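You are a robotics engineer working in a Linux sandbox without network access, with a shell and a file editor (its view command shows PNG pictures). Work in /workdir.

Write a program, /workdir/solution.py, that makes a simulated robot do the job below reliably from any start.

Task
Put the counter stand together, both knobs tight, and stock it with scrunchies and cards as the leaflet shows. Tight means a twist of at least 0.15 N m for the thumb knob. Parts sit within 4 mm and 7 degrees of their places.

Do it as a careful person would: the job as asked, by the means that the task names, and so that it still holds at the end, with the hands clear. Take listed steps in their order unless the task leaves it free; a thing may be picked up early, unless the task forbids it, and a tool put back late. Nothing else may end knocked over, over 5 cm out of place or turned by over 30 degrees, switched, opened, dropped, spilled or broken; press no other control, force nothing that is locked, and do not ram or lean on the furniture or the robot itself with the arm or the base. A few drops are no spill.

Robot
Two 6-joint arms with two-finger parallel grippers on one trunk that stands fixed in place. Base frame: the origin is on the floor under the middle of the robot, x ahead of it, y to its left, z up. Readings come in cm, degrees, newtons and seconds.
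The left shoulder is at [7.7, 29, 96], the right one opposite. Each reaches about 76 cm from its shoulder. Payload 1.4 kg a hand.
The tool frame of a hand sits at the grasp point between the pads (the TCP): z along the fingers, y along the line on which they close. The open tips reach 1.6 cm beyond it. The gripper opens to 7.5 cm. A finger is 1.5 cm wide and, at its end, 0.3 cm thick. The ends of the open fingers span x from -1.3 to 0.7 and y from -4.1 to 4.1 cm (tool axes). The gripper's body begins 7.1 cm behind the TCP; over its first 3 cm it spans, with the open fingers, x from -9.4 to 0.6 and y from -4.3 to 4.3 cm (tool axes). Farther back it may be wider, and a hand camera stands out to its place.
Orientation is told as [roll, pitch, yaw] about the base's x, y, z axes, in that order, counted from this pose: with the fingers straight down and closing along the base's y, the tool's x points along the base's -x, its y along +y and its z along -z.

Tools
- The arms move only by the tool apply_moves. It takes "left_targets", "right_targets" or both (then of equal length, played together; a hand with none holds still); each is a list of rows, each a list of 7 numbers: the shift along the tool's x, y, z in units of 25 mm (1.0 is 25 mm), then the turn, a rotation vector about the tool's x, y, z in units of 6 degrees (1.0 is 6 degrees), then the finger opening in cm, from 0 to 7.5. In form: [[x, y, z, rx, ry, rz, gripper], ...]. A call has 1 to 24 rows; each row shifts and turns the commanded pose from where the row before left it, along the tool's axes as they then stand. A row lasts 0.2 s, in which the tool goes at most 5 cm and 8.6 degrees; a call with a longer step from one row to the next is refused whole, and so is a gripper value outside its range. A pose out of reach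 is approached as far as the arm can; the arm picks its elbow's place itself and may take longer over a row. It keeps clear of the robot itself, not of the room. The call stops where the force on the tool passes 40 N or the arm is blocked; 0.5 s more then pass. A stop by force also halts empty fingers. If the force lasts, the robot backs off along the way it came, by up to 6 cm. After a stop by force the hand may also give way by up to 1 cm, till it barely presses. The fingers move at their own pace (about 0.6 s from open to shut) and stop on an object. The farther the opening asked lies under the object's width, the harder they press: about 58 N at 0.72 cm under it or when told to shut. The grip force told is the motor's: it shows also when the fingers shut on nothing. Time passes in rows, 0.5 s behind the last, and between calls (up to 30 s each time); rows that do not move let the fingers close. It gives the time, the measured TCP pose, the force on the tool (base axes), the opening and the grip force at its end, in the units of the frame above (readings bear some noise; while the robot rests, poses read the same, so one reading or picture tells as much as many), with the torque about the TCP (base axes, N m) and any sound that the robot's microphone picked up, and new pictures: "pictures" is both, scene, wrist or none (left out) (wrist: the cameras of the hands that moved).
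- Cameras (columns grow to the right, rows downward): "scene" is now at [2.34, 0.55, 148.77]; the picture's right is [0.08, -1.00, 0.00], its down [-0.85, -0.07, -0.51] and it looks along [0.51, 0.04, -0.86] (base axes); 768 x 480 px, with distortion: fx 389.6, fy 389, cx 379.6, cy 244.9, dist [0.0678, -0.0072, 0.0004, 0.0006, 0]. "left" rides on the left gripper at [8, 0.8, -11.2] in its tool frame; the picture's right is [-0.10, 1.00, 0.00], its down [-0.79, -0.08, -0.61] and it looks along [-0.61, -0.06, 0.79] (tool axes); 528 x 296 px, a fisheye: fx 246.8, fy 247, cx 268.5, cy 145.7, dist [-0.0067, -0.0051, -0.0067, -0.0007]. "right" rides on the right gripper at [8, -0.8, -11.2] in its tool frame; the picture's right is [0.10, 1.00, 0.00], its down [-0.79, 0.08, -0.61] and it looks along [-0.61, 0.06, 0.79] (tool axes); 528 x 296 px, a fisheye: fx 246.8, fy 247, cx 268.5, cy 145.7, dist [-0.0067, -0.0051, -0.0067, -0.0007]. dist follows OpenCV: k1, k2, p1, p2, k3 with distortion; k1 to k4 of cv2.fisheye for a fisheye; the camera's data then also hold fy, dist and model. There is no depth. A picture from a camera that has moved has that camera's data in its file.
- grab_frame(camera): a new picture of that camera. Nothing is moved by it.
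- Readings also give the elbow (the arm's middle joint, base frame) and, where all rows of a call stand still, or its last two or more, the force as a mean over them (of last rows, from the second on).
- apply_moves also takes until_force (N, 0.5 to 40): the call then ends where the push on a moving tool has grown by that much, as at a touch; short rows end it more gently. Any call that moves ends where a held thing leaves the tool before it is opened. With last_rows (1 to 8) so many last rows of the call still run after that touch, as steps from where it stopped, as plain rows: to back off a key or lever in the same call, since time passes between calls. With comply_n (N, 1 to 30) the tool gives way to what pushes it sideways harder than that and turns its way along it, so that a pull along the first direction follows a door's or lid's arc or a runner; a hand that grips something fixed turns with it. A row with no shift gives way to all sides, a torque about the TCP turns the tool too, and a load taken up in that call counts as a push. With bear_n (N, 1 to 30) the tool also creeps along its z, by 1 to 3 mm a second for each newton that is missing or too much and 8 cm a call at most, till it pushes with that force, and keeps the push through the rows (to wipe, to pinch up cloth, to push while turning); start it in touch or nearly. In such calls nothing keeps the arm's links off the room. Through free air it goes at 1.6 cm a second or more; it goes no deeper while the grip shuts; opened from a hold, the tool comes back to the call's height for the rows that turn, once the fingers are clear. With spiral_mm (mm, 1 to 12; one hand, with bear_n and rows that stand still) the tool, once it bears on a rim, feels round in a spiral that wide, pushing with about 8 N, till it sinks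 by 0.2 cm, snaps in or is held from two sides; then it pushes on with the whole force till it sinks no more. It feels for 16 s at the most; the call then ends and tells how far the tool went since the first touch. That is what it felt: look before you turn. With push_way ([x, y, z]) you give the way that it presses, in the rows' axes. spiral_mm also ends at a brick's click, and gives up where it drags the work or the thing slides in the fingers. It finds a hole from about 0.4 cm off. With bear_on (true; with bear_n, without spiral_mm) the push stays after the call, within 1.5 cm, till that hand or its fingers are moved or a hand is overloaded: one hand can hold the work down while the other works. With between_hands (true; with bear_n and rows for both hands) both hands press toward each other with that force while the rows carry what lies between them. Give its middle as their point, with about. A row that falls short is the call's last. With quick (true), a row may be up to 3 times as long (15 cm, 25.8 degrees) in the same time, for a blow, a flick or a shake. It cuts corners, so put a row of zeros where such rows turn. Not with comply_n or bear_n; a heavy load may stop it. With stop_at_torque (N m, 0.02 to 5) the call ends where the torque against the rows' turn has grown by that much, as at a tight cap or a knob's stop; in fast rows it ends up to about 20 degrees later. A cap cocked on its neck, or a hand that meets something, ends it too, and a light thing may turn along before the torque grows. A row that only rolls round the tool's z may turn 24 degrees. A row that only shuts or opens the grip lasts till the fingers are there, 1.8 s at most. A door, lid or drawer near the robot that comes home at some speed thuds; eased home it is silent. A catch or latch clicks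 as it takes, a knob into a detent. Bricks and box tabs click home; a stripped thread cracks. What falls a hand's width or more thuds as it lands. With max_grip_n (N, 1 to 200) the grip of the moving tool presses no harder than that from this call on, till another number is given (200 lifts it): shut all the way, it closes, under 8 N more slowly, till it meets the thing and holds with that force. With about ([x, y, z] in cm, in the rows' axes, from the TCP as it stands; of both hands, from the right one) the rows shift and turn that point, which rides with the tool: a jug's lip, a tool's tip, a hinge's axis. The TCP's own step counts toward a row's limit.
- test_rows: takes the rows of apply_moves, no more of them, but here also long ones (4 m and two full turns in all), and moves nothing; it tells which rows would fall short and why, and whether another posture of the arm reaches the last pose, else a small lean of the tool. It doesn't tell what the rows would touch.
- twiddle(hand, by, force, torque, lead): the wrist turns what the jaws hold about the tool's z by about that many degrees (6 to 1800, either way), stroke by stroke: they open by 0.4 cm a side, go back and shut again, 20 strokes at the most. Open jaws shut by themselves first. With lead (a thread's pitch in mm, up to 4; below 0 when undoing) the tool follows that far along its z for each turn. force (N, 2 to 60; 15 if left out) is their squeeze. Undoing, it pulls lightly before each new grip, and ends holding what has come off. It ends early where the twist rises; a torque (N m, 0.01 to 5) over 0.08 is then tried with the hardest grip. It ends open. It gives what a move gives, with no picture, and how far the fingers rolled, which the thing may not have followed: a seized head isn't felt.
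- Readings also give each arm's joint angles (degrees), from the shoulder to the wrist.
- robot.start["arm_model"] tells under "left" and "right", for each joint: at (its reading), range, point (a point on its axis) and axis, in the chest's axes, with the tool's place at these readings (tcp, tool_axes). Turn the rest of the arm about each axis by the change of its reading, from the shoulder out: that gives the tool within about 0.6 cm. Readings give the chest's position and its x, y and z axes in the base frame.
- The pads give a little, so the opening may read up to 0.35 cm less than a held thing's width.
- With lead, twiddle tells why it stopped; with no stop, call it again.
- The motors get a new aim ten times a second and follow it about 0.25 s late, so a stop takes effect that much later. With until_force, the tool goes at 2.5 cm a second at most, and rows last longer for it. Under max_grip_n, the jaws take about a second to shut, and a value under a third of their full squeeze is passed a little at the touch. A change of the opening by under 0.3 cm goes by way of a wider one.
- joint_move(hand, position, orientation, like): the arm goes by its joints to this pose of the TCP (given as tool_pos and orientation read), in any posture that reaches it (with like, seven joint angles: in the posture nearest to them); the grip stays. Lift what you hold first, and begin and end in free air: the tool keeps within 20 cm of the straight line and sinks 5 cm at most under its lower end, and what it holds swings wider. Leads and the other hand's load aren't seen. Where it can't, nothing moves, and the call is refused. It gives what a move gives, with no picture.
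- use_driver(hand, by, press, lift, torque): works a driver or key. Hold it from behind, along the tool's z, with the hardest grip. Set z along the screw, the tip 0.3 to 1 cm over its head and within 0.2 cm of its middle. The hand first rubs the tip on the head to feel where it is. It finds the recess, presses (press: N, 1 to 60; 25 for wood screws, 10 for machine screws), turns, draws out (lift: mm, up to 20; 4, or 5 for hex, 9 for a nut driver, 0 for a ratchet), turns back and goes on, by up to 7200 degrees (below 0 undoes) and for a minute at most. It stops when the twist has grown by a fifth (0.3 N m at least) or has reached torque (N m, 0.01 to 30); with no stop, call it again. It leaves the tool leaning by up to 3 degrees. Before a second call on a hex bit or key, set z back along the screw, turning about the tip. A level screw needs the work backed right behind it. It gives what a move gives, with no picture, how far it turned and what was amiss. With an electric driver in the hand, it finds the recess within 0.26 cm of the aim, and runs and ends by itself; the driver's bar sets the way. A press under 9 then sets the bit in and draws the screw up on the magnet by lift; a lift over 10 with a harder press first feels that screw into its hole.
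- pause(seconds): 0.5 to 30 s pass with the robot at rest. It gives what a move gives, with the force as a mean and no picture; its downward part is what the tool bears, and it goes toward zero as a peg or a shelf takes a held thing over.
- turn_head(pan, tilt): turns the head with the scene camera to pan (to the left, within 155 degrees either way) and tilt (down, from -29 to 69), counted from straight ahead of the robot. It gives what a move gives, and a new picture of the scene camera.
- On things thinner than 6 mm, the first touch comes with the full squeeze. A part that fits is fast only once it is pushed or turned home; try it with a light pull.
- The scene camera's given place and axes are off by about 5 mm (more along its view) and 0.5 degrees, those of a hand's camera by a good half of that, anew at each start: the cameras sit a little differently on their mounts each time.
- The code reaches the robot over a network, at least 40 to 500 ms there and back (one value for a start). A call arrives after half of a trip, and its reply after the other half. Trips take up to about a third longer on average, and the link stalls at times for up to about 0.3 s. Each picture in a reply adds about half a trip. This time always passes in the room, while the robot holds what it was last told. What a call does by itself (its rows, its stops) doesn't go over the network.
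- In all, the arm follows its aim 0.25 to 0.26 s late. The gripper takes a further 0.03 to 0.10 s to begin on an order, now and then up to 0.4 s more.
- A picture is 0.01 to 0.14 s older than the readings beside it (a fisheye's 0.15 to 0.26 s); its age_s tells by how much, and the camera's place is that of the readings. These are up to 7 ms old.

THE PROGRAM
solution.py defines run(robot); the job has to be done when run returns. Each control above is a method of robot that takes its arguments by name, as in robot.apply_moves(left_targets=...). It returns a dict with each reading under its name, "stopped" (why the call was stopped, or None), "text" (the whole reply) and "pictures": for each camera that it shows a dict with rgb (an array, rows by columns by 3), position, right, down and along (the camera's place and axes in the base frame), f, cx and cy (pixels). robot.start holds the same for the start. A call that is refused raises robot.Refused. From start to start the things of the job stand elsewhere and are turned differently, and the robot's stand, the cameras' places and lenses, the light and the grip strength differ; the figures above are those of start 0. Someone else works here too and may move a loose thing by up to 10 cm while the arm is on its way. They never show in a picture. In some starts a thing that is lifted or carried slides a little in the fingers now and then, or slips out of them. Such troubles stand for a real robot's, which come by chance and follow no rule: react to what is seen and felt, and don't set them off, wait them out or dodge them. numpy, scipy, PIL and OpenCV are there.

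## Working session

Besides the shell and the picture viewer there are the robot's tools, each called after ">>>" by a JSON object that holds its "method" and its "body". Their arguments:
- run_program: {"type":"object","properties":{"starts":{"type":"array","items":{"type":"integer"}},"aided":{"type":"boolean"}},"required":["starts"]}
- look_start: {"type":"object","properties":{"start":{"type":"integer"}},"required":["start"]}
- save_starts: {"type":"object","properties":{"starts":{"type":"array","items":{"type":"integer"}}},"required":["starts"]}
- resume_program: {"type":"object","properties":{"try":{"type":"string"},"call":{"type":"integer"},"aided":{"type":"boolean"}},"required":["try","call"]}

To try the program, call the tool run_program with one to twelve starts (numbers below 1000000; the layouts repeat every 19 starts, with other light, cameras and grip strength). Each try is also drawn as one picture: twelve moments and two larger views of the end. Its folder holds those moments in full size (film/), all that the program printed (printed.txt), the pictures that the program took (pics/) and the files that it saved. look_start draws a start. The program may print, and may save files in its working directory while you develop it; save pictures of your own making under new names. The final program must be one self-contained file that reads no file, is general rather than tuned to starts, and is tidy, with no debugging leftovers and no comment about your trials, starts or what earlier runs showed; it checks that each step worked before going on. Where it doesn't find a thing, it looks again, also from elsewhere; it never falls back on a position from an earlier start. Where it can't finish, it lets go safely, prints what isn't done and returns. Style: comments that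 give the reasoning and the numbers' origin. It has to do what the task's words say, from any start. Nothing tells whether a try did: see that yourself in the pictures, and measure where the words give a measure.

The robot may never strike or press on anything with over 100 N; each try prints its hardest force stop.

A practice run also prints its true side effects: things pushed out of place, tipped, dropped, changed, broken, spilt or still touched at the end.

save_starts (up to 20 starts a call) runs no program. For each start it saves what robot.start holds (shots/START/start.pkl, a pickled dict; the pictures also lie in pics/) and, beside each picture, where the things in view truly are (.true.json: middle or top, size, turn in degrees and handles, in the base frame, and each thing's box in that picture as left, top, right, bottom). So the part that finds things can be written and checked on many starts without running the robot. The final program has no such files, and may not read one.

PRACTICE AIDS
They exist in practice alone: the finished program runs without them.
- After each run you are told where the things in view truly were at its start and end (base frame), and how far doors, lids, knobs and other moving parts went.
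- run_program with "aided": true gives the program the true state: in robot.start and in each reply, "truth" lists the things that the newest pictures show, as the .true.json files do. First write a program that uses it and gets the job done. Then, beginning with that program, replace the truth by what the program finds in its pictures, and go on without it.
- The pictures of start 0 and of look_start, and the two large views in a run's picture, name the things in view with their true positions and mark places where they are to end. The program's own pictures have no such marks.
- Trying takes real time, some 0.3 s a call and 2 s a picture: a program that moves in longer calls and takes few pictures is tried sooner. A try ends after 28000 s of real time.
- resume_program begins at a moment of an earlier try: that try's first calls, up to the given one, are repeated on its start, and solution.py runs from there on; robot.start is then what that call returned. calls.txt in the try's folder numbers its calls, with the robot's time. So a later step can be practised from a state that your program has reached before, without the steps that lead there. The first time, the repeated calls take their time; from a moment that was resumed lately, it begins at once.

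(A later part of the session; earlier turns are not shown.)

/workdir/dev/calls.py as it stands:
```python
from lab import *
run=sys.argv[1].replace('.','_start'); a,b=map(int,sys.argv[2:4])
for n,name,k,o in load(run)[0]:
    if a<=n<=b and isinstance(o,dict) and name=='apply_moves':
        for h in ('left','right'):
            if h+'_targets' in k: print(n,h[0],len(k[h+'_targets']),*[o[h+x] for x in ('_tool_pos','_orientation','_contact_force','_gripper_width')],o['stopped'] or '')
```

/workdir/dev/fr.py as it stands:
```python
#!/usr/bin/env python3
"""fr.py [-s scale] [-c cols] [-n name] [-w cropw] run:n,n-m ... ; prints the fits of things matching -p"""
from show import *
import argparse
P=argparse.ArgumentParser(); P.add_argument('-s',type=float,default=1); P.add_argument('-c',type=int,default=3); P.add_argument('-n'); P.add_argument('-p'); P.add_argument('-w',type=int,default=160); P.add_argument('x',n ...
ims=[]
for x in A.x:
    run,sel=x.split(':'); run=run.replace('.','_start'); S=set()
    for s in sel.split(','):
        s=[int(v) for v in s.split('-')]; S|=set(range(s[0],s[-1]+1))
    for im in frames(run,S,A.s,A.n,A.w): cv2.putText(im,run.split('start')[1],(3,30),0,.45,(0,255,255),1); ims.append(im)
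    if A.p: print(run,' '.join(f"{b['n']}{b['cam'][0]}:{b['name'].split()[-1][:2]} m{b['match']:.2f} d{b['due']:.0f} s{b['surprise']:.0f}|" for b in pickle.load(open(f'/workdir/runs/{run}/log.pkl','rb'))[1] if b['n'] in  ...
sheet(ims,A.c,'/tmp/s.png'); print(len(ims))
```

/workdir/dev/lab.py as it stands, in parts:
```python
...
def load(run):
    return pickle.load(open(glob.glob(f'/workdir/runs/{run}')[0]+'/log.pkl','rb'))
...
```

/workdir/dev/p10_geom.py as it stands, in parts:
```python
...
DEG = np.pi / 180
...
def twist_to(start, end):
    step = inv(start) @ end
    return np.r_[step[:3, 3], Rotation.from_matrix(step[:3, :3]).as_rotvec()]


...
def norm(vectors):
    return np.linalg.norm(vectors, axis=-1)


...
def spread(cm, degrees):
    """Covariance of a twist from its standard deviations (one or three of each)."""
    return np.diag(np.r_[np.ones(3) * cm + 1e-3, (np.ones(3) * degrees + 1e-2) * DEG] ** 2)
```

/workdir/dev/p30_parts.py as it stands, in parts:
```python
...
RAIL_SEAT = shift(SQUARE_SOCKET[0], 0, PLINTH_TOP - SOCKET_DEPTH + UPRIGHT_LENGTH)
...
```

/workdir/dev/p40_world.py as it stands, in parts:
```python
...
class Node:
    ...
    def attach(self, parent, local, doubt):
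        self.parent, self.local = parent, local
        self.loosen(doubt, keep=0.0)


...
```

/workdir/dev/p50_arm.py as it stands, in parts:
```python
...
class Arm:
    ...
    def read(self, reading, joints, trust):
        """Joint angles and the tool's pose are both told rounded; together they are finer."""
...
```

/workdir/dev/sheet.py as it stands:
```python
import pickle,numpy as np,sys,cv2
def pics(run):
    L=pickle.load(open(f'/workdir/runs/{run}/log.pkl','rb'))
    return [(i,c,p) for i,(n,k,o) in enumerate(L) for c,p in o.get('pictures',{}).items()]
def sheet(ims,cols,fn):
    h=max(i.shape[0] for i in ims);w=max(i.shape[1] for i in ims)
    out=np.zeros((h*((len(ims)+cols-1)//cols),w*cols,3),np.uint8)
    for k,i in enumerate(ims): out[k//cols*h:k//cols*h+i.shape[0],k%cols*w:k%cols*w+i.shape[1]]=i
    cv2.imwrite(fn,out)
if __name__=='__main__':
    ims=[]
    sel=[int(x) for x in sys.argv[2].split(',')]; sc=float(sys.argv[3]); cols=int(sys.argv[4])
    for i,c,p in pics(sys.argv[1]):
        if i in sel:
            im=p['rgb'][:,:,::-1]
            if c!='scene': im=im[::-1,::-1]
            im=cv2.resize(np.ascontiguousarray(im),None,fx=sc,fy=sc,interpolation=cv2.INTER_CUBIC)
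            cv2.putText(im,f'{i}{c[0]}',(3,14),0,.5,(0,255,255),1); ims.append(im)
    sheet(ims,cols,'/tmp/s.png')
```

```bash
cd /workdir/dev; cat D; cat tail_dev.py; cat build.py; cd ../runs; grep -n " card \[" 045_start54/debug.txt | head -40
```

```text
#!/bin/sh
# D 036.19 from to [width]
awk -F'[][ ]' -v a=$2 -v b=$3 '$2>=a && $2<=b' /workdir/runs/$(echo $1|sed 's/\./_start/')/debug.txt | grep -v -E "rehearsed|> [a-z_]* stops so far" | sed -E 's/ +/ /g; s/ [0-9]+s\]/]/' | cut -c1-${4:-150}

# ================= DEV HARNESS (not part of the final file)
import pickle, io, time, traceback, os, sys
np.set_printoptions(precision=2, suppress=True, linewidth=200)
DEV = dict(log=[], obs=[], n=0, t=0.0, out=[], truth={}, dir='.')
def _slim(o):
    o = dict(o)
    if 'pictures' in o: o['pictures'] = {c: {k: v for k, v in p.items() if k != 'rgb'} for c, p in o['pictures'].items()}
    return o
def dbg(*a):
    s = f"[{DEV['n']} {DEV['t']:.0f}s] " + ' '.join(str(round(float(x), 2) if isinstance(x, (float, np.floating)) else x) for x in a)
    if DEV['dir']:
        with open('debug.txt', 'a') as f: f.write(s + '\n')
    else: print(s)
class Rec:
    def __init__(s, robot):
        s.r = robot; s.Refused = robot.Refused; s.start = robot.start; DEV['log'].append((DEV['n'], 'start', {}, _slim(robot.start)))
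        DEV['truth'] = robot.start.get('truth')
    def __getattr__(s, n):
        def f(**k):
            try: o = getattr(s.r, n)(**k)
            except s.Refused as e:
                DEV['log'].append((DEV['n'], n, k, str(e))); dbg('REFUSED', n, str(e)[:300]); raise
            DEV['n'] += 1; DEV['t'] = o.get('t', DEV['t'])
            DEV['log'].append((DEV['n'], n, k, _slim(o)))
            if 'truth' in o: DEV['truth'] = o['truth']
            extra = [l for l in o['text'].split('\n') if not l.startswith(('t:', 'left_', 'right_', 'chest', 'head pan', 'left joints', 'right joints', 'stops so far')) and l.strip()]
            if extra and n not in ('grab_frame', 'turn_head'): dbg('  >', n, ' | '.join(extra)[:600])
            return o
        return f
class _P(pickle.Pickler):
    def persistent_id(s, o):
        if isinstance(o, Rec): return 'robot'
        if isinstance(o, type) and o.__module__ == Rig.__module__ and globals().get(o.__name__) is o: return o.__name__
def checkpoint(rig, label=''):
    if DEV['dir']:
        with open(f"ck{DEV['n']}.pkl", 'wb') as f: _P(f).dump(rig)
    dbg('CHECKPOINT', label)
def restore(fn, robot):
    class U(pickle.Unpickler):
        def persistent_load(s, i): return robot if i == 'robot' else globals()[i]
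    return U(open(fn, 'rb') if isinstance(fn, str) else io.BytesIO(fn)).load()
_obs = Filter.observe
def _observe(self, view, node, shape, cover, *a, **k):
    g = inv(view.camera.at) @ node.at
    fit = _obs(self, view, node, shape, cover, *a, **k)
    px = lambda at: Outline(view, shape, at, fit.cover).pixels.astype(np.float32)
    DEV['obs'].append(dict(n=view.n, cam=view.cam, name=str(node) if isinstance(node, Thing) else 'fingers', guess=px(view.at @ g),
                           fit=px(view.at @ g @ inv(fit.guess) @ fit.at), match=fit.match, due=fit.due, surprise=fit.surprise, good=fit.good,
                           at=node.at, view=view.at, away=twist_to(fit.guess, fit.at)))
    return fit
Filter.observe = _observe
_vi = View.__init__
def _vinit(self, picture):
    _vi(self, picture); self.n = DEV['n']
    self.cam = ([c for c, p in DEV['log'][-1][3].get('pictures', {}).items() if list(p['position']) == list(picture['position'])] + ['?'])[0] if DEV['log'] else '?'
View.__init__ = _vinit
_run = globals().get('run')
def run(robot):
    t0 = time.process_time()
    if 'RESUME' in globals():
        here = list(robot.start.get('left_tool_pos', [0] * 3)) + list(robot.start.get('right_tool_pos', [0] * 3))
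        _, DEV['n'], blob = min(RESUME, key=lambda e: norm(np.subtract(e[0], here)))
    r = Rec(robot)
    try:
        if 'RESUME' in globals():
            import base64, zlib
            job = restore(zlib.decompress(base64.b64decode(blob)), r)
            for t in job.things:
                new = Thing(Filter(), t.kind, t.colour)
                for k, v in vars(new).items():
                    if k in ('coloured', 'plain', 'skin', 'rests', 'middle') or k not in vars(t): setattr(t, k, v)
            hook('restored', job)
            if 'experiment' in globals(): experiment(job)
            else: job.work(); checkpoint(job, 'end'); job.leave()
        elif 'experiment' in globals(): experiment((globals().get('Job') or Rig)(r))
        else: _run(r)
    except Exception:
        dbg(traceback.format_exc()); print(traceback.format_exc()[-500:])
    finally:
        dbg('cpu', time.process_time() - t0)
        if DEV['dir']: pickle.dump((DEV['log'], DEV['obs']), open('log.pkl', 'wb'))
def rel(thing,goal):
    t=twist_to(goal,thing.at); return np.r_[t[:3],t[3:]/DEG]
def tr(name):
    return [(t['centre'],t['foot_top_z'],t['yaw']) for t in DEV['truth'] or [] if name in t['name']]
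def hook(name,*a):
    if 'on_'+name in globals(): globals()['on_'+name](*a)
Arm.stale=np.inf
Job.rack_stood=None
def on_restored(job):
    for p in job.places:
        if 'finished' not in vars(p): p.finished=vars(p).get('fast',False) and p.kind=='knob'; p.seat=p.thing.local if p.thing else p.local
    for a in job.arms:
        if 'way_out' not in vars(a): a.way_out=None
        if 'dead_ends' not in vars(a): a.dead_ends=[]
#!/usr/bin/env python3
"""build.py final | dev [exp.py] [015.2:315 ...]"""
import sys,glob,base64,zlib,pickle
src=''.join(open(f).read().rstrip('\n')+'\n\n\n' for f in sorted(glob.glob('/workdir/dev/p[0-9][0-9]_*.py'))).rstrip('\n')+'\n'
a=sys.argv[1:]
if a[0]!='final':
    src+=open('/workdir/dev/tail_dev.py').read(); R=[]
    for x in a[1:]:
        if x.endswith('.py'): src+=open('/workdir/dev/'+x).read(); continue
        run,n=x.split(':'); d='/workdir/runs/'+run.replace('.','_start')
        o=[e[3] for e in pickle.load(open(d+'/log.pkl','rb'))[0] if e[0]<=int(n) and isinstance(e[3],dict) and 'left_tool_pos' in e[3]][-1]
        R.append((list(o['left_tool_pos'])+list(o['right_tool_pos']),int(n),base64.b64encode(zlib.compress(open(f'{d}/ck{n}.pkl','rb').read()))))
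    if R: src+=f"\nRESUME={R!r}\n"
else:
    import re
    src=re.sub(r'(?m)^ +(dbg|hook|checkpoint)\(.*\n','',src); src=re.sub(r'\n{4,}','\n\n\n',src)
compile(src,'solution.py','exec')
open('/workdir/solution.py','w').write(src); print(len(src.split('\n')),'lines')
104:[829 1326s] slid green card [-7.5   1.32] -40.0 [-0.13  0.43 -0.14] [ 5.2 -2.3  2.7]
115:[877 1406s] slid green card [7.07 2.95] 37.46 [ 0.42 -0.45  0.14] [-8.2  4.2  2.9]
117:[895 1436s] card [-4.49  0.06  0.35  0.3  -1.49  0.26]
118:[897 1437s] card [-3.69  0.19  0.41  0.21 -0.    0.07]
119:[901 1444s] card [-1.52 -0.18  0.34  0.09  0.29  0.44]
123:[924 1484s] card [-4.59  0.03  0.24 -0.06 -1.03  0.16]
124:[926 1486s] card [-3.79 -0.04  0.29 -0.3  -0.33  0.08]
125:[929 1490s] card [-1.25  0.09  0.33 -0.32  0.12  0.07]
129:[953 1537s] card [-4.35  0.13  1.38  1.63 -0.87 -0.33]
130:[955 1539s] card [-3.76 -0.01  0.39  0.02  0.53  0.02]
131:[959 1544s] card [-1.28  0.    0.35 -0.01 -0.26 -0.05]
135:[983 1588s] card [-4.45 -0.48  0.71 -2.76  0.57  0.74]
136:[985 1590s] card [-3.73 -0.26  0.68 -1.21  0.63 -0.23]
137:[989 1596s] card [-2.03  0.17  0.07 -0.04  1.33  0.59]
138:[991 1599s] card [-3.77  0.02  0.39  0.41 -0.46 -0.53]
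139:[993 1600s] card [-3.74 -0.04  0.11 -0.09  0.11  0.2 ]
140:[997 1607s] card [-1.86  0.2   0.19 -0.12  0.78  1.29]
142:[1016 1639s] fallen blue card [30.73 -2.73 74.36] [-0.98 -0.2   0.02] []
147:[1053 1716s] card [-4.37 -0.06  0.01 -0.68 -0.75 -0.31]
148:[1055 1718s] card [-3.65 -0.06  0.37  0.12 -0.06 -0.37]
149:[1060 1726s] card [-1.22 -0.2   0.19 -0.1   0.12 -0.22]
```

```bash
cd /workdir/runs; for d in 040_* 045_*; do echo $d $(grep " card \[" $d/debug.txt | grep -v -E "slid|fallen" | sed -E 's/.*card \[ ?//; s/\]//' | awk '$1>-3.0{printf "(%s %s %s) ", $1,$2,$3}'); done; cd ../dev; ./fr.py -s 1.5 -c 2 045.54:985-989; python3 calls.py 045.54 983 999
```

```text
040_start40 (-1.34 0.19 0.5) (-1.2 0.17 0.44) (-1.38 0.07 0.39) (-1.23 0.23 0.3)
040_start43
040_start44 (-1.21 0.08 0.4) (-1.19 0.04 0.39) (-1.27 0.15 0.24) (-1.18 -0. 0.3)
040_start45 (-1.42 -0.04 0.25) (-1.2 0.14 0.28) (-1.16 0.21 0.34) (-1.22 0.15 0.23)
040_start46 (-1.37 -0.08 0.41) (-1.41 -0.01 0.31) (-1.28 -0.01 0.28) (-1.06 0.1 0.54)
040_start47 (-1.22 0.11 0.32) (-1.17 0.2 0.36) (-1.21 0.21 0.37) (-1.18 0.12 0.38)
040_start48 (-1.39 -0.02 0.25) (-1.27 0.16 0.4) (-1.35 0.09 0.34) (-1.15 0.05 0.42)
040_start49 (-1.24 0.08 0.4) (-1.38 0.07 0.35) (-1.13 -0.02 0.45) (-1.37 0.1 0.37)
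040_start50 (-1.06 0.31 0.48) (-1.33 0.09 0.33) (-1.22 0.12 0.42) (-1.37 -0.03 0.17)
040_start51 (-1.48 -0.35 0.24) (-1.27 0.06 0.4) (-1.53 -0.19 0.14) (-1.15 0.09 0.4)
040_start52 (-1.01 0.2 0.33) (-1.22 -0.04 0.25) (-1.11 0.06 0.3) (-1.2 -0.01 0.35)
040_start53 (-1.82 0.17 0.4) (-1.39 0.06 0.47) (-1.45 0.08 0.32) (-1.32 0.01 0.37) (-1.21 0.07 0.32)
045_start54 (-1.52 -0.18 0.34) (-1.25 0.09 0.33) (-1.28 0. 0.35) (-2.03 0.17 0.07) (-1.86 0.2 0.19) (-1.22 -0.2 0.19)
045_start55 (-1.26 0.01 0.19) (-1.3 0.02 0.31) (-1.23 0.11 0.43) (-1.21 0.16 0.47)
045_start56 (-1.3 0.02 0.34) (-1.3 0.1 0.48) (-1.35 -0.12 0.17) (-1.1 0.03 0.27)
045_start57 (-1.31 0.15 0.27) (-1.07 0.26 0.33) (-1.14 0.15 0.38) (-1.11 0.14 0.43)
045_start58 (-1.26 0.02 0.25) (-1.23 -0.1 0.37) (-1.23 0.07 0.36) (-1.22 0.02 0.29)
045_start59 (-1.29 -0.11 0.36) (-1.33 0.1 0.5) (-1.3 0.16 0.4) (-1.31 0.13 0.32)
045_start60 (-1.33 -0.11 0.31) (-1.32 0.02 0.34) (-1.31 0.11 0.18) (-1.12 0.17 0.39)
045_start61 (-1.05 0.32 0.45) (-1.38 0.05 0.29) (-1.17 -0.02 0.48) (-1.23 -0.03 0.32)
045_start62 (-1.32 0.05 0.37) (-1.36 0.04 0.29) (-1.29 0.11 0.44) (-1.27 0.12 0.38)
045_start63 (-1.37 0.1 0.34) (-1.29 0.04 0.36) (-1.27 0.25 0.32) (-1.41 0.06 0.2)
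045_start64 (-1.41 0.35 0.5) (-1.17 0.27 0.45) (-1.35 0.26 0.45) (-2.85 0.4 0.41) (-1.29 0.17 0.44)
045_start65 (-1.13 0.27 0.44) (-1.26 0.08 0.29) (-1.27 0.15 0.43) (-1.29 0.1 0.35)
2
984 r 3 [34.81, -7.16, 89.65] [0.3, -41.0, -1.5] [-1.4, 0.1, 1.7] 4.38 
986 r 7 [35.55, -7.09, 89.13] [1.3, -41.6, -2.0] [-2.5, -1.4, 0.9] 4.38 
987 r 7 [35.54, -7.0, 89.2] [2.1, -41.6, -2.7] [-4.0, -1.3, -0.5] 4.38 
988 r 7 [36.62, -6.88, 89.05] [2.0, -40.7, -1.8] [-6.6, -1.8, -0.2] 4.38 
990 r 9 [34.54, -6.91, 89.35] [2.3, -42.2, -3.0] [3.3, 2.7, 0.3] 4.38 
992 r 2 [34.76, -7.03, 89.05] [1.7, -41.5, -2.1] [-2.3, -2.3, -0.1] 4.38 
994 r 7 [35.56, -7.01, 89.06] [2.0, -41.3, -2.8] [-4.2, -2.9, 0.2] 4.38 
995 r 7 [35.63, -7.06, 89.27] [2.1, -41.8, -2.6] [-4.0, -3.0, -0.4] 4.38 
996 r 7 [36.76, -6.87, 89.18] [1.9, -41.0, -1.1] [-6.9, -2.0, -0.6] 4.38 
998 r 4 [36.76, -6.89, 88.95] [2.1, -40.6, -1.7] [-1.8, 1.8, 1.1] 4.38 
999 r 1 [37.08, -7.09, 89.0] [2.1, -41.1, -2.3] [-3.2, -1.3, 1.1] 5.6 
```

```bash
cd /workdir/dev; cat lab.py; cat rings.py; cat p40_world.py | sed -n 1,175p
```

```text
import sys,pickle,glob,json,time
sys.path.insert(0,'/workdir/dev')
from sheet import sheet
for f in sorted(glob.glob('/workdir/dev/p[0-9][0-9]_*.py')): exec(compile(open(f).read(),f,'exec'))
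np.set_printoptions(precision=2,suppress=True,linewidth=200)
def draw(view,items,sc=1.0,label='',crop=None):
    im=cv2.resize(view.rgb[:,:,::-1].astype(np.uint8),None,fx=sc,fy=sc,interpolation=cv2.INTER_CUBIC)
    for shape,at,col in items:
        o=Outline(view,shape,at,Shape())
        for p in o.pixels:
            x,y=np.rint((p+.5)*sc-.5).astype(int); im[y:y+1+(sc>2),x:x+1+(sc>2)]=col
    if crop is not None:
        (x,y),w,h=crop; im=cv2.getRectSubPix(im,(int(w*sc),int(h*sc)),(float(x*sc),float(y*sc)))
    if view.fisheye: im=im[::-1,::-1]
    im=np.ascontiguousarray(im); cv2.putText(im,label,(3,14),0,.5,(0,255,255),1)
    return im
def true_pose(t):
    n=t['name'];c=np.array(t['centre'])
    if 'upright' in n: return pose(c)@turn(EZ,t['yaw']+180)@turn(EY,90)@shift(z=-8.6)
    return shift(c[0],c[1],t['foot_top_z'][0])@turn(EZ,t['yaw']+90)
def rect(v,T,xs,ys,ppc,label=''):
    """picture of the plane z=0 of frame T; x to the right, y up; grid ticks each cm"""
    X,Y=np.meshgrid(np.arange(xs[0],xs[1],1/ppc),np.arange(ys[1],ys[0],-1/ppc))
    im=cv2.remap(v.rgb,v.project(put(T,np.dstack([X,Y,0*X]))).astype(np.float32),None,cv2.INTER_CUBIC).clip(0,255).astype(np.uint8)[:,:,::-1].copy()
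    for x in range(int(np.ceil(xs[0])),int(xs[1])+1):
        for y in range(int(np.ceil(ys[0])),int(ys[1])+1):
            cv2.circle(im,(int(round((x-xs[0])*ppc)),int(round((ys[1]-y)*ppc))),2 if x%5==0 and y%5==0 else 1,(0,0,255) if x==0 or y==0 else (255,0,0),-1)
    cv2.putText(im,label,(3,14),0,.5,(0,255,255),1)
    return im
def load(run):
    return pickle.load(open(glob.glob(f'/workdir/runs/{run}')[0]+'/log.pkl','rb'))
def reading(o,h):
    return pose(o[h+'_tool_pos'],Rotation.from_euler('xyz',o[h+'_orientation'],degrees=True).as_matrix())@tool_axes(0)
def track(L,h):
    """yields n, commanded poses of the call, reading"""
    aim=None
    for n,name,k,o in L:
        if not isinstance(o,dict): continue
        if name=='joint_move' and k['hand']==h:
            aim=pose(k['position'],Rotation.from_euler('xyz',k['orientation'],degrees=True).as_matrix())@tool_axes(0); yield n,[aim],reading(o,h),o
        elif name=='apply_moves' and h+'_targets' in k and aim is not None:
            A=[]
            for r in k[h+'_targets']:
                aim=moved(aim,np.r_[np.array(r[:3])*2.5,np.array(r[3:6])*6*DEG]); A.append(aim)
            yield n,A,reading(o,h),o
class Fake:
    Refused=Exception
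def ck(run,n,robot=None):
    class U(pickle.Unpickler):
        def persistent_load(s,i): return robot if i=='robot' else globals()[i]
    job=U(open(glob.glob(f'/workdir/runs/{run}')[0]+f'/ck{n}.pkl','rb')).load()
    for t in job.things:
        for k,v in vars(Thing(Filter(),t.kind,t.colour)).items():
            if k in ('coloured','plain','skin','rests','middle') or k not in vars(t): setattr(t,k,v)
    for a in job.arms: a.dead_ends=vars(a).get("dead_ends",[])
    return job
def pic(run,n,cam=None):
    d=glob.glob(f'/workdir/runs/{run}')[0]; L=load(run)[0]
    o=[e[3] for e in L if e[0]==n and isinstance(e[3],dict)][0]; cam=cam or list(o['pictures'])[0]
    nums=sorted({int(f.split('/')[-1].split('_')[0]) for f in glob.glob(d+'/pics/*.png')})
    ent=[e[0] for e in L if isinstance(e[3],dict) and e[3].get('pictures')]
    fn=dict(zip(ent[::-1],nums[::-1]))[n]
    return {**o['pictures'][cam],'rgb':cv2.imread(f'{d}/pics/{fn:03d}_{cam}.png')[:,:,::-1]}
def explain(view,shape,at,cover,sc=4,w=140,h=70,label=''):
    o=Outline(view,shape,at,cover); e=o.edges(2.5); off,tr=e[:2]
    im=cv2.resize(view.rgb[:,:,::-1].astype(np.uint8),None,fx=sc,fy=sc,interpolation=cv2.INTER_CUBIC)
    for i,(p,n,a,t) in enumerate(zip(o.pixels,o.normals,off,tr)):
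        P=lambda p: tuple(np.rint((p+.5)*sc-.5).astype(int))
        if t>.15: cv2.line(im,P(p),P(p+a*n),(0,255,255),1)
        cv2.circle(im,P(p),1,(255,0,0) if t>.15 and abs(a)<1.3 else (0,200,0) if len(e)>2 and e[2][i]>.5 else (0,0,255),-1)
    c=(o.pixels.min(0)+o.pixels.max(0))/2
    im=cv2.getRectSubPix(im,(int(w*sc),int(h*sc)),(float(c[0]*sc),float(c[1]*sc)))
    im=np.ascontiguousarray(im[::-1,::-1] if view.fisheye else im); cv2.putText(im,label,(3,14),0,.5,(0,255,255),1)
    return im
def pics(run):
    d=glob.glob(f'/workdir/runs/{run}')[0]; L=load(run)[0]
    nums=sorted({int(f.split('/')[-1].split('_')[0]) for f in glob.glob(d+'/pics/*.png')})
    ent=[e[0] for e in L if isinstance(e[3],dict) and e[3].get('pictures')]
    fn=dict(zip(ent[::-1],nums[::-1]))
    for n,name,k,o in L:
        if isinstance(o,dict):
            if o.get('pictures'): o={**o,'pictures':{c:{**p,'rgb':cv2.imread(f'{d}/pics/{fn[n]:03d}_{c}.png')[:,:,::-1]} for c,p in o['pictures'].items()}}
            yield n,name,k,o
def surveyed(run):
    it=pics(run); f=Fake(); f.start=next(it)[3]; r=Job(f)
    for n,name,k,o in it:
        for a in r.arms: a.note(o)
        if name=='turn_head': break
    f.turn_head=lambda **k:o
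    v=r.turn_head(0,0); r.survey(v); return r,v
from lab import *
import re
R=[]
for d in sorted(sum((glob.glob('/workdir/runs/'+p) for p in sys.argv[1:]),[])):
    run=d.split('/')[-1]; txt=open(d+'/debug.txt').read(); L,O=load(run); C={e[0]:e for e in L if isinstance(e[3],dict)}
    last=[e for e in L if isinstance(e[3],dict) and 'truth' in e[3] and 'scene' in e[3].get('pictures',{})][-1][3]['truth']
    for m in re.finditer(r'\[(\d+) \d+s\] down \[([^]]*)\] (\S+)\n\[(\d+) \d+s\] left',txt):
        n,k=int(m.group(1)),int(m.group(4)); h='left' if 'left_targets' in C[n][2] else 'right'
        T=reading(C[n][3],h); b=[b for b in O if b['n']==k and 'scrunchie' in b['name']][-1]
        c=put(b['at'],(0,0,.7)); tr=C[k][3]['truth']
        S=min((t for t in tr if t['name']=='stand scrunchie'),key=lambda t:norm(t['centre']-c)); P=min((t for t in tr if 'post' in t['name']),key=lambda t:norm(t['centre']-c))
        if norm(S['centre']-c)>0.9: continue
        y=unit(T[:3,1]*(1,1,0)); f=np.cross(y,EZ); A=np.array([f,y])
        est=b['at'][:3,:3]@np.array(m.group(2).split()[:3],float)
        off=np.subtract(S['centre'],P['centre']); a=S['yaw']*DEG; B=np.array([[np.cos(a),np.sin(a),0],[-np.sin(a),np.cos(a),0]])
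        R.append([h=='left',round((c[2]-77.3)/1.4),np.degrees(np.arccos(-T[2,2])),*(A@off),*(A@est),est[2],float(m.group(3)),*(B@off),*(A@(c-P['centre']))])
R=np.array(R); print(len(R)); print('left layer tilt | true f,s | est f,s,z | width | own axes | left-est')
for name,sel in [('all',R[:,0]>-1),('left',R[:,0]==1),('right',R[:,0]==0)]+[(f'layer{i}',R[:,1]==i) for i in range(3)]+[(f'tilt{a}',(R[:,2]>=a)&(R[:,2]<a+10)) for a in range(0,50,10)]:
    if sel.any(): print(name,sel.sum(),R[sel].mean(0)[2:],'sd',R[sel].std(0)[3:8])
e=R[:,3:5]-R[:,5:7]; print('true-est',e.mean(0),e.std(0)); r=norm(R[:,3:5]); print(np.percentile(r,[50,90,97,100]), np.percentile(norm(R[:,3:5]-R[:,3:5].mean(0)),[50,90,97,100]))
# ---------------------------------------------------------------- what is where
# One Kalman filter holds the poses of all things together with the errors of the arms
# and cameras. Every outline that is fitted in any picture improves them all, so the
# arms calibrate themselves, and two cameras on one part give its pose in depth too.

class Filter:
    def __init__(self):
        self.nodes = []
        self.doubt = np.zeros((240, 240))

    def enrol(self, node, doubt):
        """Gives a node six places in the state, and returns them."""
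        slot = slice(6 * len(self.nodes), 6 * len(self.nodes) + 6)
        self.nodes.append((node, slot))
        self.doubt[slot, slot] = doubt
        return slot

    def observe(self, view, node, shape, cover, rough=0.0, jolt=None, starts=()):
        """Fits the node's shape in the view and, if it is there, learns from that.

        `jolt` is the covariance of a move that the node may have made unnoticed, perhaps to one
        of `starts`. It is believed only where that matches clearly better.
        """
        view.at, guess = view.camera.at, node.at
        rates = node.rates() - twist_map(inv(view.at) @ guess) @ view.camera.rates()
        # Blur and shading shift a whole outline by some tenths of a millimetre, and swell it
        # by as much, which looks like being nearer.
        size, eye = norm(np.ptp(shape.corners(), axis=0)), np.r_[(inv(guess) @ view.at)[:3, 3], 0, 0, 0]
        bias = 0.001 * norm(eye) + rough / 3
        doubt = (rates @ self.doubt @ rates.T + spread(bias, 1.5 * bias / size / DEG)
                 + np.outer(eye, eye) * (0.004 * norm(eye) / size) ** 2)
        fit = Fit(view, shape, guess, doubt, cover, rough)
        if jolt is not None and fit.due > 5 and (not fit.good or starts and fit.match < 0.85):
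            other = Fit(view, shape, guess, doubt + jolt, cover, rough, starts)
            if other.good and (not starts or fit.surprise > 30 or other.match > fit.match + 0.15):
                fit, doubt = other, doubt + jolt
                node.loosen(jolt)
        if fit.good:
            gain = self.doubt @ rates.T @ fit.stiffness
            self.doubt -= gain @ (doubt - fit.doubt) @ gain.T
            self.doubt = (self.doubt + self.doubt.T) / 2
            for each, slot in self.nodes:
                each.nudge(gain[slot] @ twist_to(guess, fit.at))
            view.at = view.camera.at
        return fit


class Node:
    """A frame of uncertain pose `local` on a parent frame, or in the room."""

    def __init__(self, belief, parent, local, doubt):
        self.belief, self.parent, self.local = belief, parent, local
        self.slot = belief.enrol(self, doubt)

    @property
    def at(self):
        return self.parent.at @ self.local if self.parent else self.local

    def rates(self):
        """The frame's twist for a unit change of each number of the state."""
        out = twist_map(self.local) @ self.parent.rates() if self.parent else np.zeros((6, len(self.belief.doubt)))
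        out[:, self.slot] += np.eye(6)
        return out

    def nudge(self, twist):
        self.local = moved(self.local, twist)

    def loosen(self, doubt, keep=1.0):
        self.belief.doubt[self.slot] *= keep
        self.belief.doubt[:, self.slot] *= keep
        self.belief.doubt[self.slot, self.slot] += doubt

    def attach(self, parent, local, doubt):
        self.parent, self.local = parent, local
        self.loosen(doubt, keep=0.0)


class Numbers:
    """Six plain unknowns of the filter."""

    def __init__(self, belief, values, deviations):
        self.values = np.array(values, float)
        self.slot = belief.enrol(self, np.diag(np.square(deviations)))

    def nudge(self, change):
        self.values += change


def level_spread(at, cm, degrees, up=0.02, tilt=0.1):
    """Covariance for a pose that may slide and turn on a level surface."""
    axes = twist_map(pose(axes=at[:3, :3]))
    return axes @ spread((cm, cm, up), (tilt, tilt, degrees)) @ axes.T


class Thing(Node):
    """A part. Its state is "lost", "loose" (on the table or in the rack), "held" or "home"."""

    def __init__(self, belief, kind, colour):
        super().__init__(belief, None, np.eye(4), spread(0, 0))
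        self.kind, self.colour, self.state, self.fallen = kind, colour, "lost", False
        draw, self.rests = KINDS[kind]
        self.coloured, self.plain = draw(colour), draw("foreign")
        self.middle = self.shape.solids[0][1].min(0) + np.ptp(self.shape.solids[0][1], axis=0) / 2
        self.rough = 0.2 if kind == "scrunchie" else 0.0
        self.round = kind in ("post", "scrunchie", "knob")
        skin = np.r_[self.shape.corners(), self.shape.pieces[:, 0]]
        self.skin = skin[np.unique(np.rint(skin / 1.5), axis=0, return_index=True)[1]]

    def __str__(self):
        return f"{self.colour} {self.kind}"

    @property
    def shape(self):
        """A card that lies flat may mirror the light, and then it looks white."""
        return self.plain if self.kind == "card" and not self.parent else self.coloured

    @property
    def centre(self):
        return put(self.at, self.middle)

    def sliding(self, at, cm, degrees, up=0.02, tilt=0.1):
        """level_spread about the thing's middle; a round thing's spin does not matter."""
        back = twist_map(shift(*-self.middle))
        doubt = back @ level_spread(at, cm, degrees, up, tilt) @ back.T
        if self.round:
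            doubt[5] = doubt[:, 5] = 0
        return doubt + spread(0, 0)

    def jolt(self, cm, degrees):
        """Covariance of a move that the thing is free to make."""
        if self.state == "held":  # it slides and swings in the plane of the pads
            doubt = twist_map(self.local) @ spread((cm, 0.02, cm), (0.3, degrees, 0.3)) @ twist_map(self.local).T
        elif self.parent:
            doubt = spread(cm / 2, degrees)
        else:
            return self.sliding(self.at, cm, degrees)
        if self.round:
            doubt[5] = doubt[:, 5] = 0
        return doubt + spread(0, 0)


class Plan:
    """A view laid flat on the table, CELL cm to a cell, to search for things from scratch."""

    CELL = 0.4
    GRID = np.dstack(np.meshgrid(np.arange(12, 88, CELL), np.arange(-76, 86, CELL)))

    def __init__(self, view, cover, table, level=TABLE):
        self.view, self.cover, self.level = view, cover, level
        self.on_table = table.gap(np.insert(self.GRID, 2, level, 2).reshape(-1, 3)).reshape(self.GRID.shape[:2]) < -1.5
        self.unknown = view.hidden.copy()
        coarse = np.dstack(np.meshgrid(*(np.arange(0.5, n, 2) for n in view.hidden.shape[::-1])))
        eye = view.at[:3, 3]
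        ground = view.on_level(coarse, level + 0.3)
        covered = np.zeros(coarse.shape[:2], np.uint8)
        rays = unit(ground - eye)
        for planes, corners in cover.solids:
            towards = unit(corners.mean(0) - eye)
            near = rays @ towards >= (unit(corners - eye) @ towards).min()
            covered[near] |= Shape(solids=[(planes, corners)]).entry(eye, ground[near]) < 1
        self.unknown |= cv2.dilate(cv2.resize(covered, self.unknown.shape[::-1]), disc(1))
        self.levels = {}

    def flat(self, image, height):
        if height not in self.levels:
            self.levels[height] = self.view.project(np.insert(self.GRID, 2, self.level + height, 2))
        # The top of a tall thing may show in front of a thing that is already known.
        unsure = np.maximum(0.35, 0.8 * image * (height > 3))
        return sample(np.where(self.unknown, unsure, image), self.levels[height])

    def candidates(self, thing, lying, count):
        """Poses at which the thing's footprint is of its colour and the rim round it is not."""
        corners = put(lying, thing.shape.solids[0][1])
        middle, top = put(lying, thing.middle) * (1, 1, 0), corners[:, 2].max()
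        # What shows the colour at all heights of the thing is its footprint, free of parallax.
```

View /tmp/s.png

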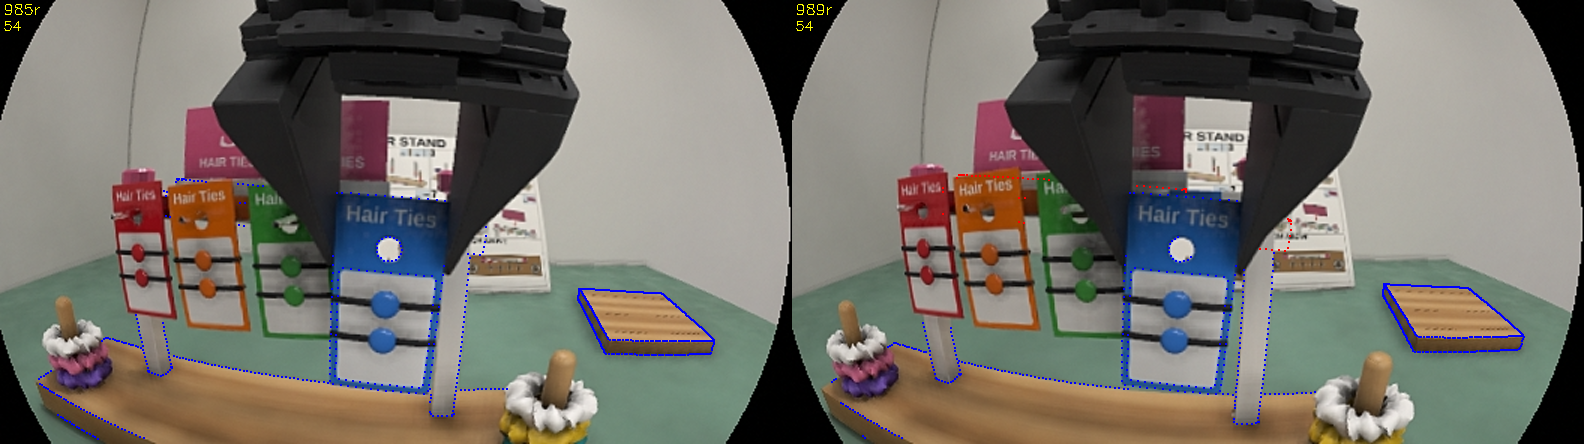

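```bash
cd /workdir/dev; cat > t_rail.py <<'E'
from lab import *
import re
for run in sys.argv[1:]:
  for d in sorted(glob.glob('/workdir/runs/'+run)):
    r=d.split('/')[-1]; L,O=load(r); txt=open(d+'/debug.txt').read()
    ns=[int(m.group(1)) for m in re.finditer(r'\[(\d+) \d+s\] card \[',txt)]
    print(r)
    for n in ns:
        o={b['name']:b for b in O if b['n']==n}
        if 'white rail' in o and 'wood plinth' in o:
            b=o['white rail']; t=twist_to(o['wood plinth']['at']@RAIL_SEAT,b['at'])
            print(n,np.r_[t[:3],t[3:]/DEG],'%.2f %.0f %d'%(b['match'],b['due'],b['good']), 'plinth %.2f'%o['wood plinth']['match'], o['wood plinth']['at'][:3,3])
E
python3 t_rail.py 045_start54 045_start64; grep -E "rail|plinth" ../runs/045_start54/*.txt | tail -4 | cut -c1-300; ls ../runs/045_start54 | grep -v ck
```

```text
045_start54
895 [ 0.05  0.01  0.04  0.    0.98 -0.05] 0.70 161 1 plinth 0.91 [40.64  1.86 73.96]
897 [ 0.06  0.02  0.04  0.02  1.08 -0.08] 0.67 172 1 plinth 0.88 [40.64  1.86 73.96]
901 [ 0.07  0.02  0.03 -0.04  1.1  -0.05] 0.68 161 1 plinth 0.88 [40.65  1.87 73.96]
924 [ 0.07  0.03  0.03 -0.03  0.84 -0.13] 0.59 115 1 plinth 0.88 [40.64  1.87 73.95]
926 [ 0.05  0.01  0.03 -0.02  0.88 -0.13] 0.61 114 1 plinth 0.88 [40.64  1.87 73.95]
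929 [ 0.02  0.01  0.03  0.03  1.04 -0.09] 0.68 126 1 plinth 0.92 [40.64  1.87 73.95]
953 [ 0.05 -0.01  0.03  0.04  0.99  0.15] 0.51 72 1 plinth 0.87 [40.64  1.87 73.95]
955 [0.04 0.   0.03 0.03 0.99 0.14] 0.49 79 0 plinth 0.87 [40.65  1.87 73.95]
959 [ 0.04 -0.01  0.03 -0.02  1.02  0.1 ] 0.52 73 1 plinth 0.96 [40.65  1.87 73.95]
983 [ 0.    0.04 -0.27  2.43  0.22 -0.57] 0.65 30 1 plinth 0.90 [40.65  1.87 73.95]
985 [-0.08  0.17 -0.43  3.51 -0.33 -0.43] 0.51 25 1 plinth 0.87 [40.65  1.87 73.95]
989 [-0.08  0.16 -0.43  3.5  -0.32 -0.47] 0.39 42 0 plinth 0.85 [40.65  1.87 73.95]
991 [-0.07  0.17 -0.44  3.49 -0.32 -0.46] 0.17 28 0 plinth 0.85 [40.65  1.87 73.95]
993 [-0.08  0.17 -0.44  3.5  -0.32 -0.45] 0.43 27 0 plinth 0.87 [40.65  1.87 73.95]
997 [-0.08  0.18 -0.44  3.5  -0.32 -0.45] 0.33 35 0 plinth 0.89 [40.65  1.87 73.95]
1053 [-0.07  0.05  0.   -0.27  0.28  0.71] 0.84 25 1 plinth 0.00 [40.59  1.91 73.96]
1055 [-0.09  0.05  0.01 -0.23  0.11  0.81] 0.75 29 1 plinth 0.00 [40.59  1.91 73.96]
1060 [-0.1   0.05  0.01 -0.29 -0.07  0.86] 0.80 28 1 plinth 0.00 [40.59  1.91 73.96]
045_start64
827 [ 0.1   0.12 -0.05 -0.02  1.68 -0.13] 0.70 178 1 plinth 0.90 [40.58  1.38 73.91]
829 [ 0.11  0.09 -0.04 -0.08  1.7  -0.13] 0.69 158 1 plinth 0.87 [40.6   1.42 73.89]
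833 [ 0.16  0.06 -0.03 -0.12  1.75 -0.24] 0.68 176 1 plinth 0.85 [40.6   1.43 73.88]
855 [ 0.08  0.01 -0.02  0.    1.73 -0.16] 0.69 139 1 plinth 0.89 [40.64  1.48 73.85]
857 [ 0.04  0.02 -0.02  0.    1.79 -0.13] 0.65 152 1 plinth 0.91 [40.64  1.48 73.85]
860 [ 0.07  0.01 -0.02 -0.01  1.74 -0.14] 0.64 139 1 plinth 0.87 [40.64  1.48 73.84]
882 [ 0.06  0.03 -0.03 -0.06  1.44 -0.15] 0.63 129 1 plinth 0.91 [40.64  1.5  73.82]
884 [ 0.05  0.02 -0.03 -0.1   1.47 -0.18] 0.58 137 1 plinth 0.88 [40.64  1.5  73.82]
888 [ 0.06  0.01 -0.03 -0.02  1.37 -0.27] 0.58 108 1 plinth 0.87 [40.65  1.5  73.81]
917 [ 0.08 -0.02 -0.03 -0.25  1.13 -0.31] 0.63 97 1 plinth 0.92 [40.66  1.5  73.81]
919 [ 0.02 -0.01 -0.02 -0.09  1.01 -0.17] 0.66 138 1 plinth 0.81 [40.66  1.51 73.8 ]
924 [ 0.04 -0.03 -0.01  0.05  0.92 -0.09] 0.73 157 1 plinth 0.83 [40.66  1.51 73.8 ]
../runs/045_start54/debug.txt:[395 672s] rail [-0.01 -0.02  1.7  -0.1   0.28 -0.19] []
../runs/045_start54/debug.txt:[400 678s] rail [-0.02 -0.03  0.09 -0.    0.31 -0.02] []
../runs/045_start54/debug.txt:[404 682s] rail [ 0.01 -0.01  0.03 -0.02  1.9  -0.33] []
../runs/045_start54/debug.txt:[1078 1759s] inspect white rail 0.6 133.11 True
calls.txt
debug.txt
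film
film.png
log.pkl
pics
printed.txt
solution.py
```

```bash
cd /workdir/dev; cat E; ./E <<'E'
sub("""        elif self.parent:
            doubt = spread(cm / 2, degrees)""","""        elif self.parent and self.kind != "rail":  # the rail stays level as the uprights sway under it
            doubt = spread(cm / 2, degrees)""")
sub("rail.attach(self.plinth, seat, spread(0.15, 1))","rail.attach(self.plinth, seat, spread(0.2, 2.2))")
sub("""            if on > 0.8 and norm(off) < 0.55:""","""            if on > 1.0 and norm(off) < 0.55:  # one that butts against the tip gets 0.8 cm, as the stand gives way""")
E
./D 045.59 560 720 170
```

```text
#!/bin/sh
cd /workdir/dev; python3 -c "import sys; sys.path.insert(0,'.'); from ed import *; exec(sys.stdin.read())"
[572] felt [0.11 0.15 0.16 0.22 0.23 0.34 0.33 0.43] [ 0.13 0.35 -0.09]
[575] CHECKPOINT right pink knob
[584] stroke right 28 0.0
[587] knob [-0.33 0.1 2.23]
[590] knob [-0.12 0.19 1.44]
[593] pecked 0 [-0.04 0.16 0.15]
[596] knob [-0.09 -0.13 0.96]
[598] knob [-0.02 -0.09 1.6 ] pulled 1.59 0.91
[602] knob [-0.08 0.23 1.61] pulled 1.63 0.88
[603] knob [-0.07 0.22 1.61]
[610] pecked 0 [-0.1 0.15 0.15]
[613] knob [-0.18 -0.12 0.96]
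[615] knob [ 0.01 -0.1 1.5 ] pulled 1.53 0.92
[619] knob [0.07 0.17 1.52] pulled 1.55 0.89
[620] knob [0.07 0.17 1.51]
[629] pecked 0 [0.03 0.18 0.13]
[632] knob [-0.26 -0.18 0.95]
[634] knob [ 0.07 -0.12 1.68] pulled 1.69 0.92
[638] knob [0.14 0.13 1.66] pulled 1.72 0.88
[639] knob [0.13 0.16 1.66]
[648] pecked 0 [-0.07 0.15 0.11]
[651] knob [-0.16 -0.16 0.9 ]
[653] knob [ 0.12 -0.15 1.53] pulled 1.53 0.92
[655] TROUBLE the right pink knob does not take the thread
[662] touched [-0.11 0.05 0.22] [0.1 0.1 9.2]
[671] scores [90 70 59 65 72 64 72 66 64 67 65 61 71 77 68 70 69 72 75 63 70 69 72 72 85 77 69 70 78 80 81 69 65 74 75 69 62]
[671] fallen pink knob [ 32.18 -23.95 75.32] [0. 0. 1.] []
[671] CHECKPOINT right pink knob
[681] stroke right 28 0.0
[682] knob [0.18 0.24 2.36]
[685] knob [-0.08 0.16 1.36]
[692] pecked 0 [-0.02 0.09 -0.05]
[695] knob [-0.1 0.07 0.55]
[697] knob [-0.13 -0.02 0.6 ] pulled 0.87 0.92
[719] felt [0.1 0.08 0.08 0.12 0.1 0.1 0.11 0.12] [0.03 0.07 0.06]
```

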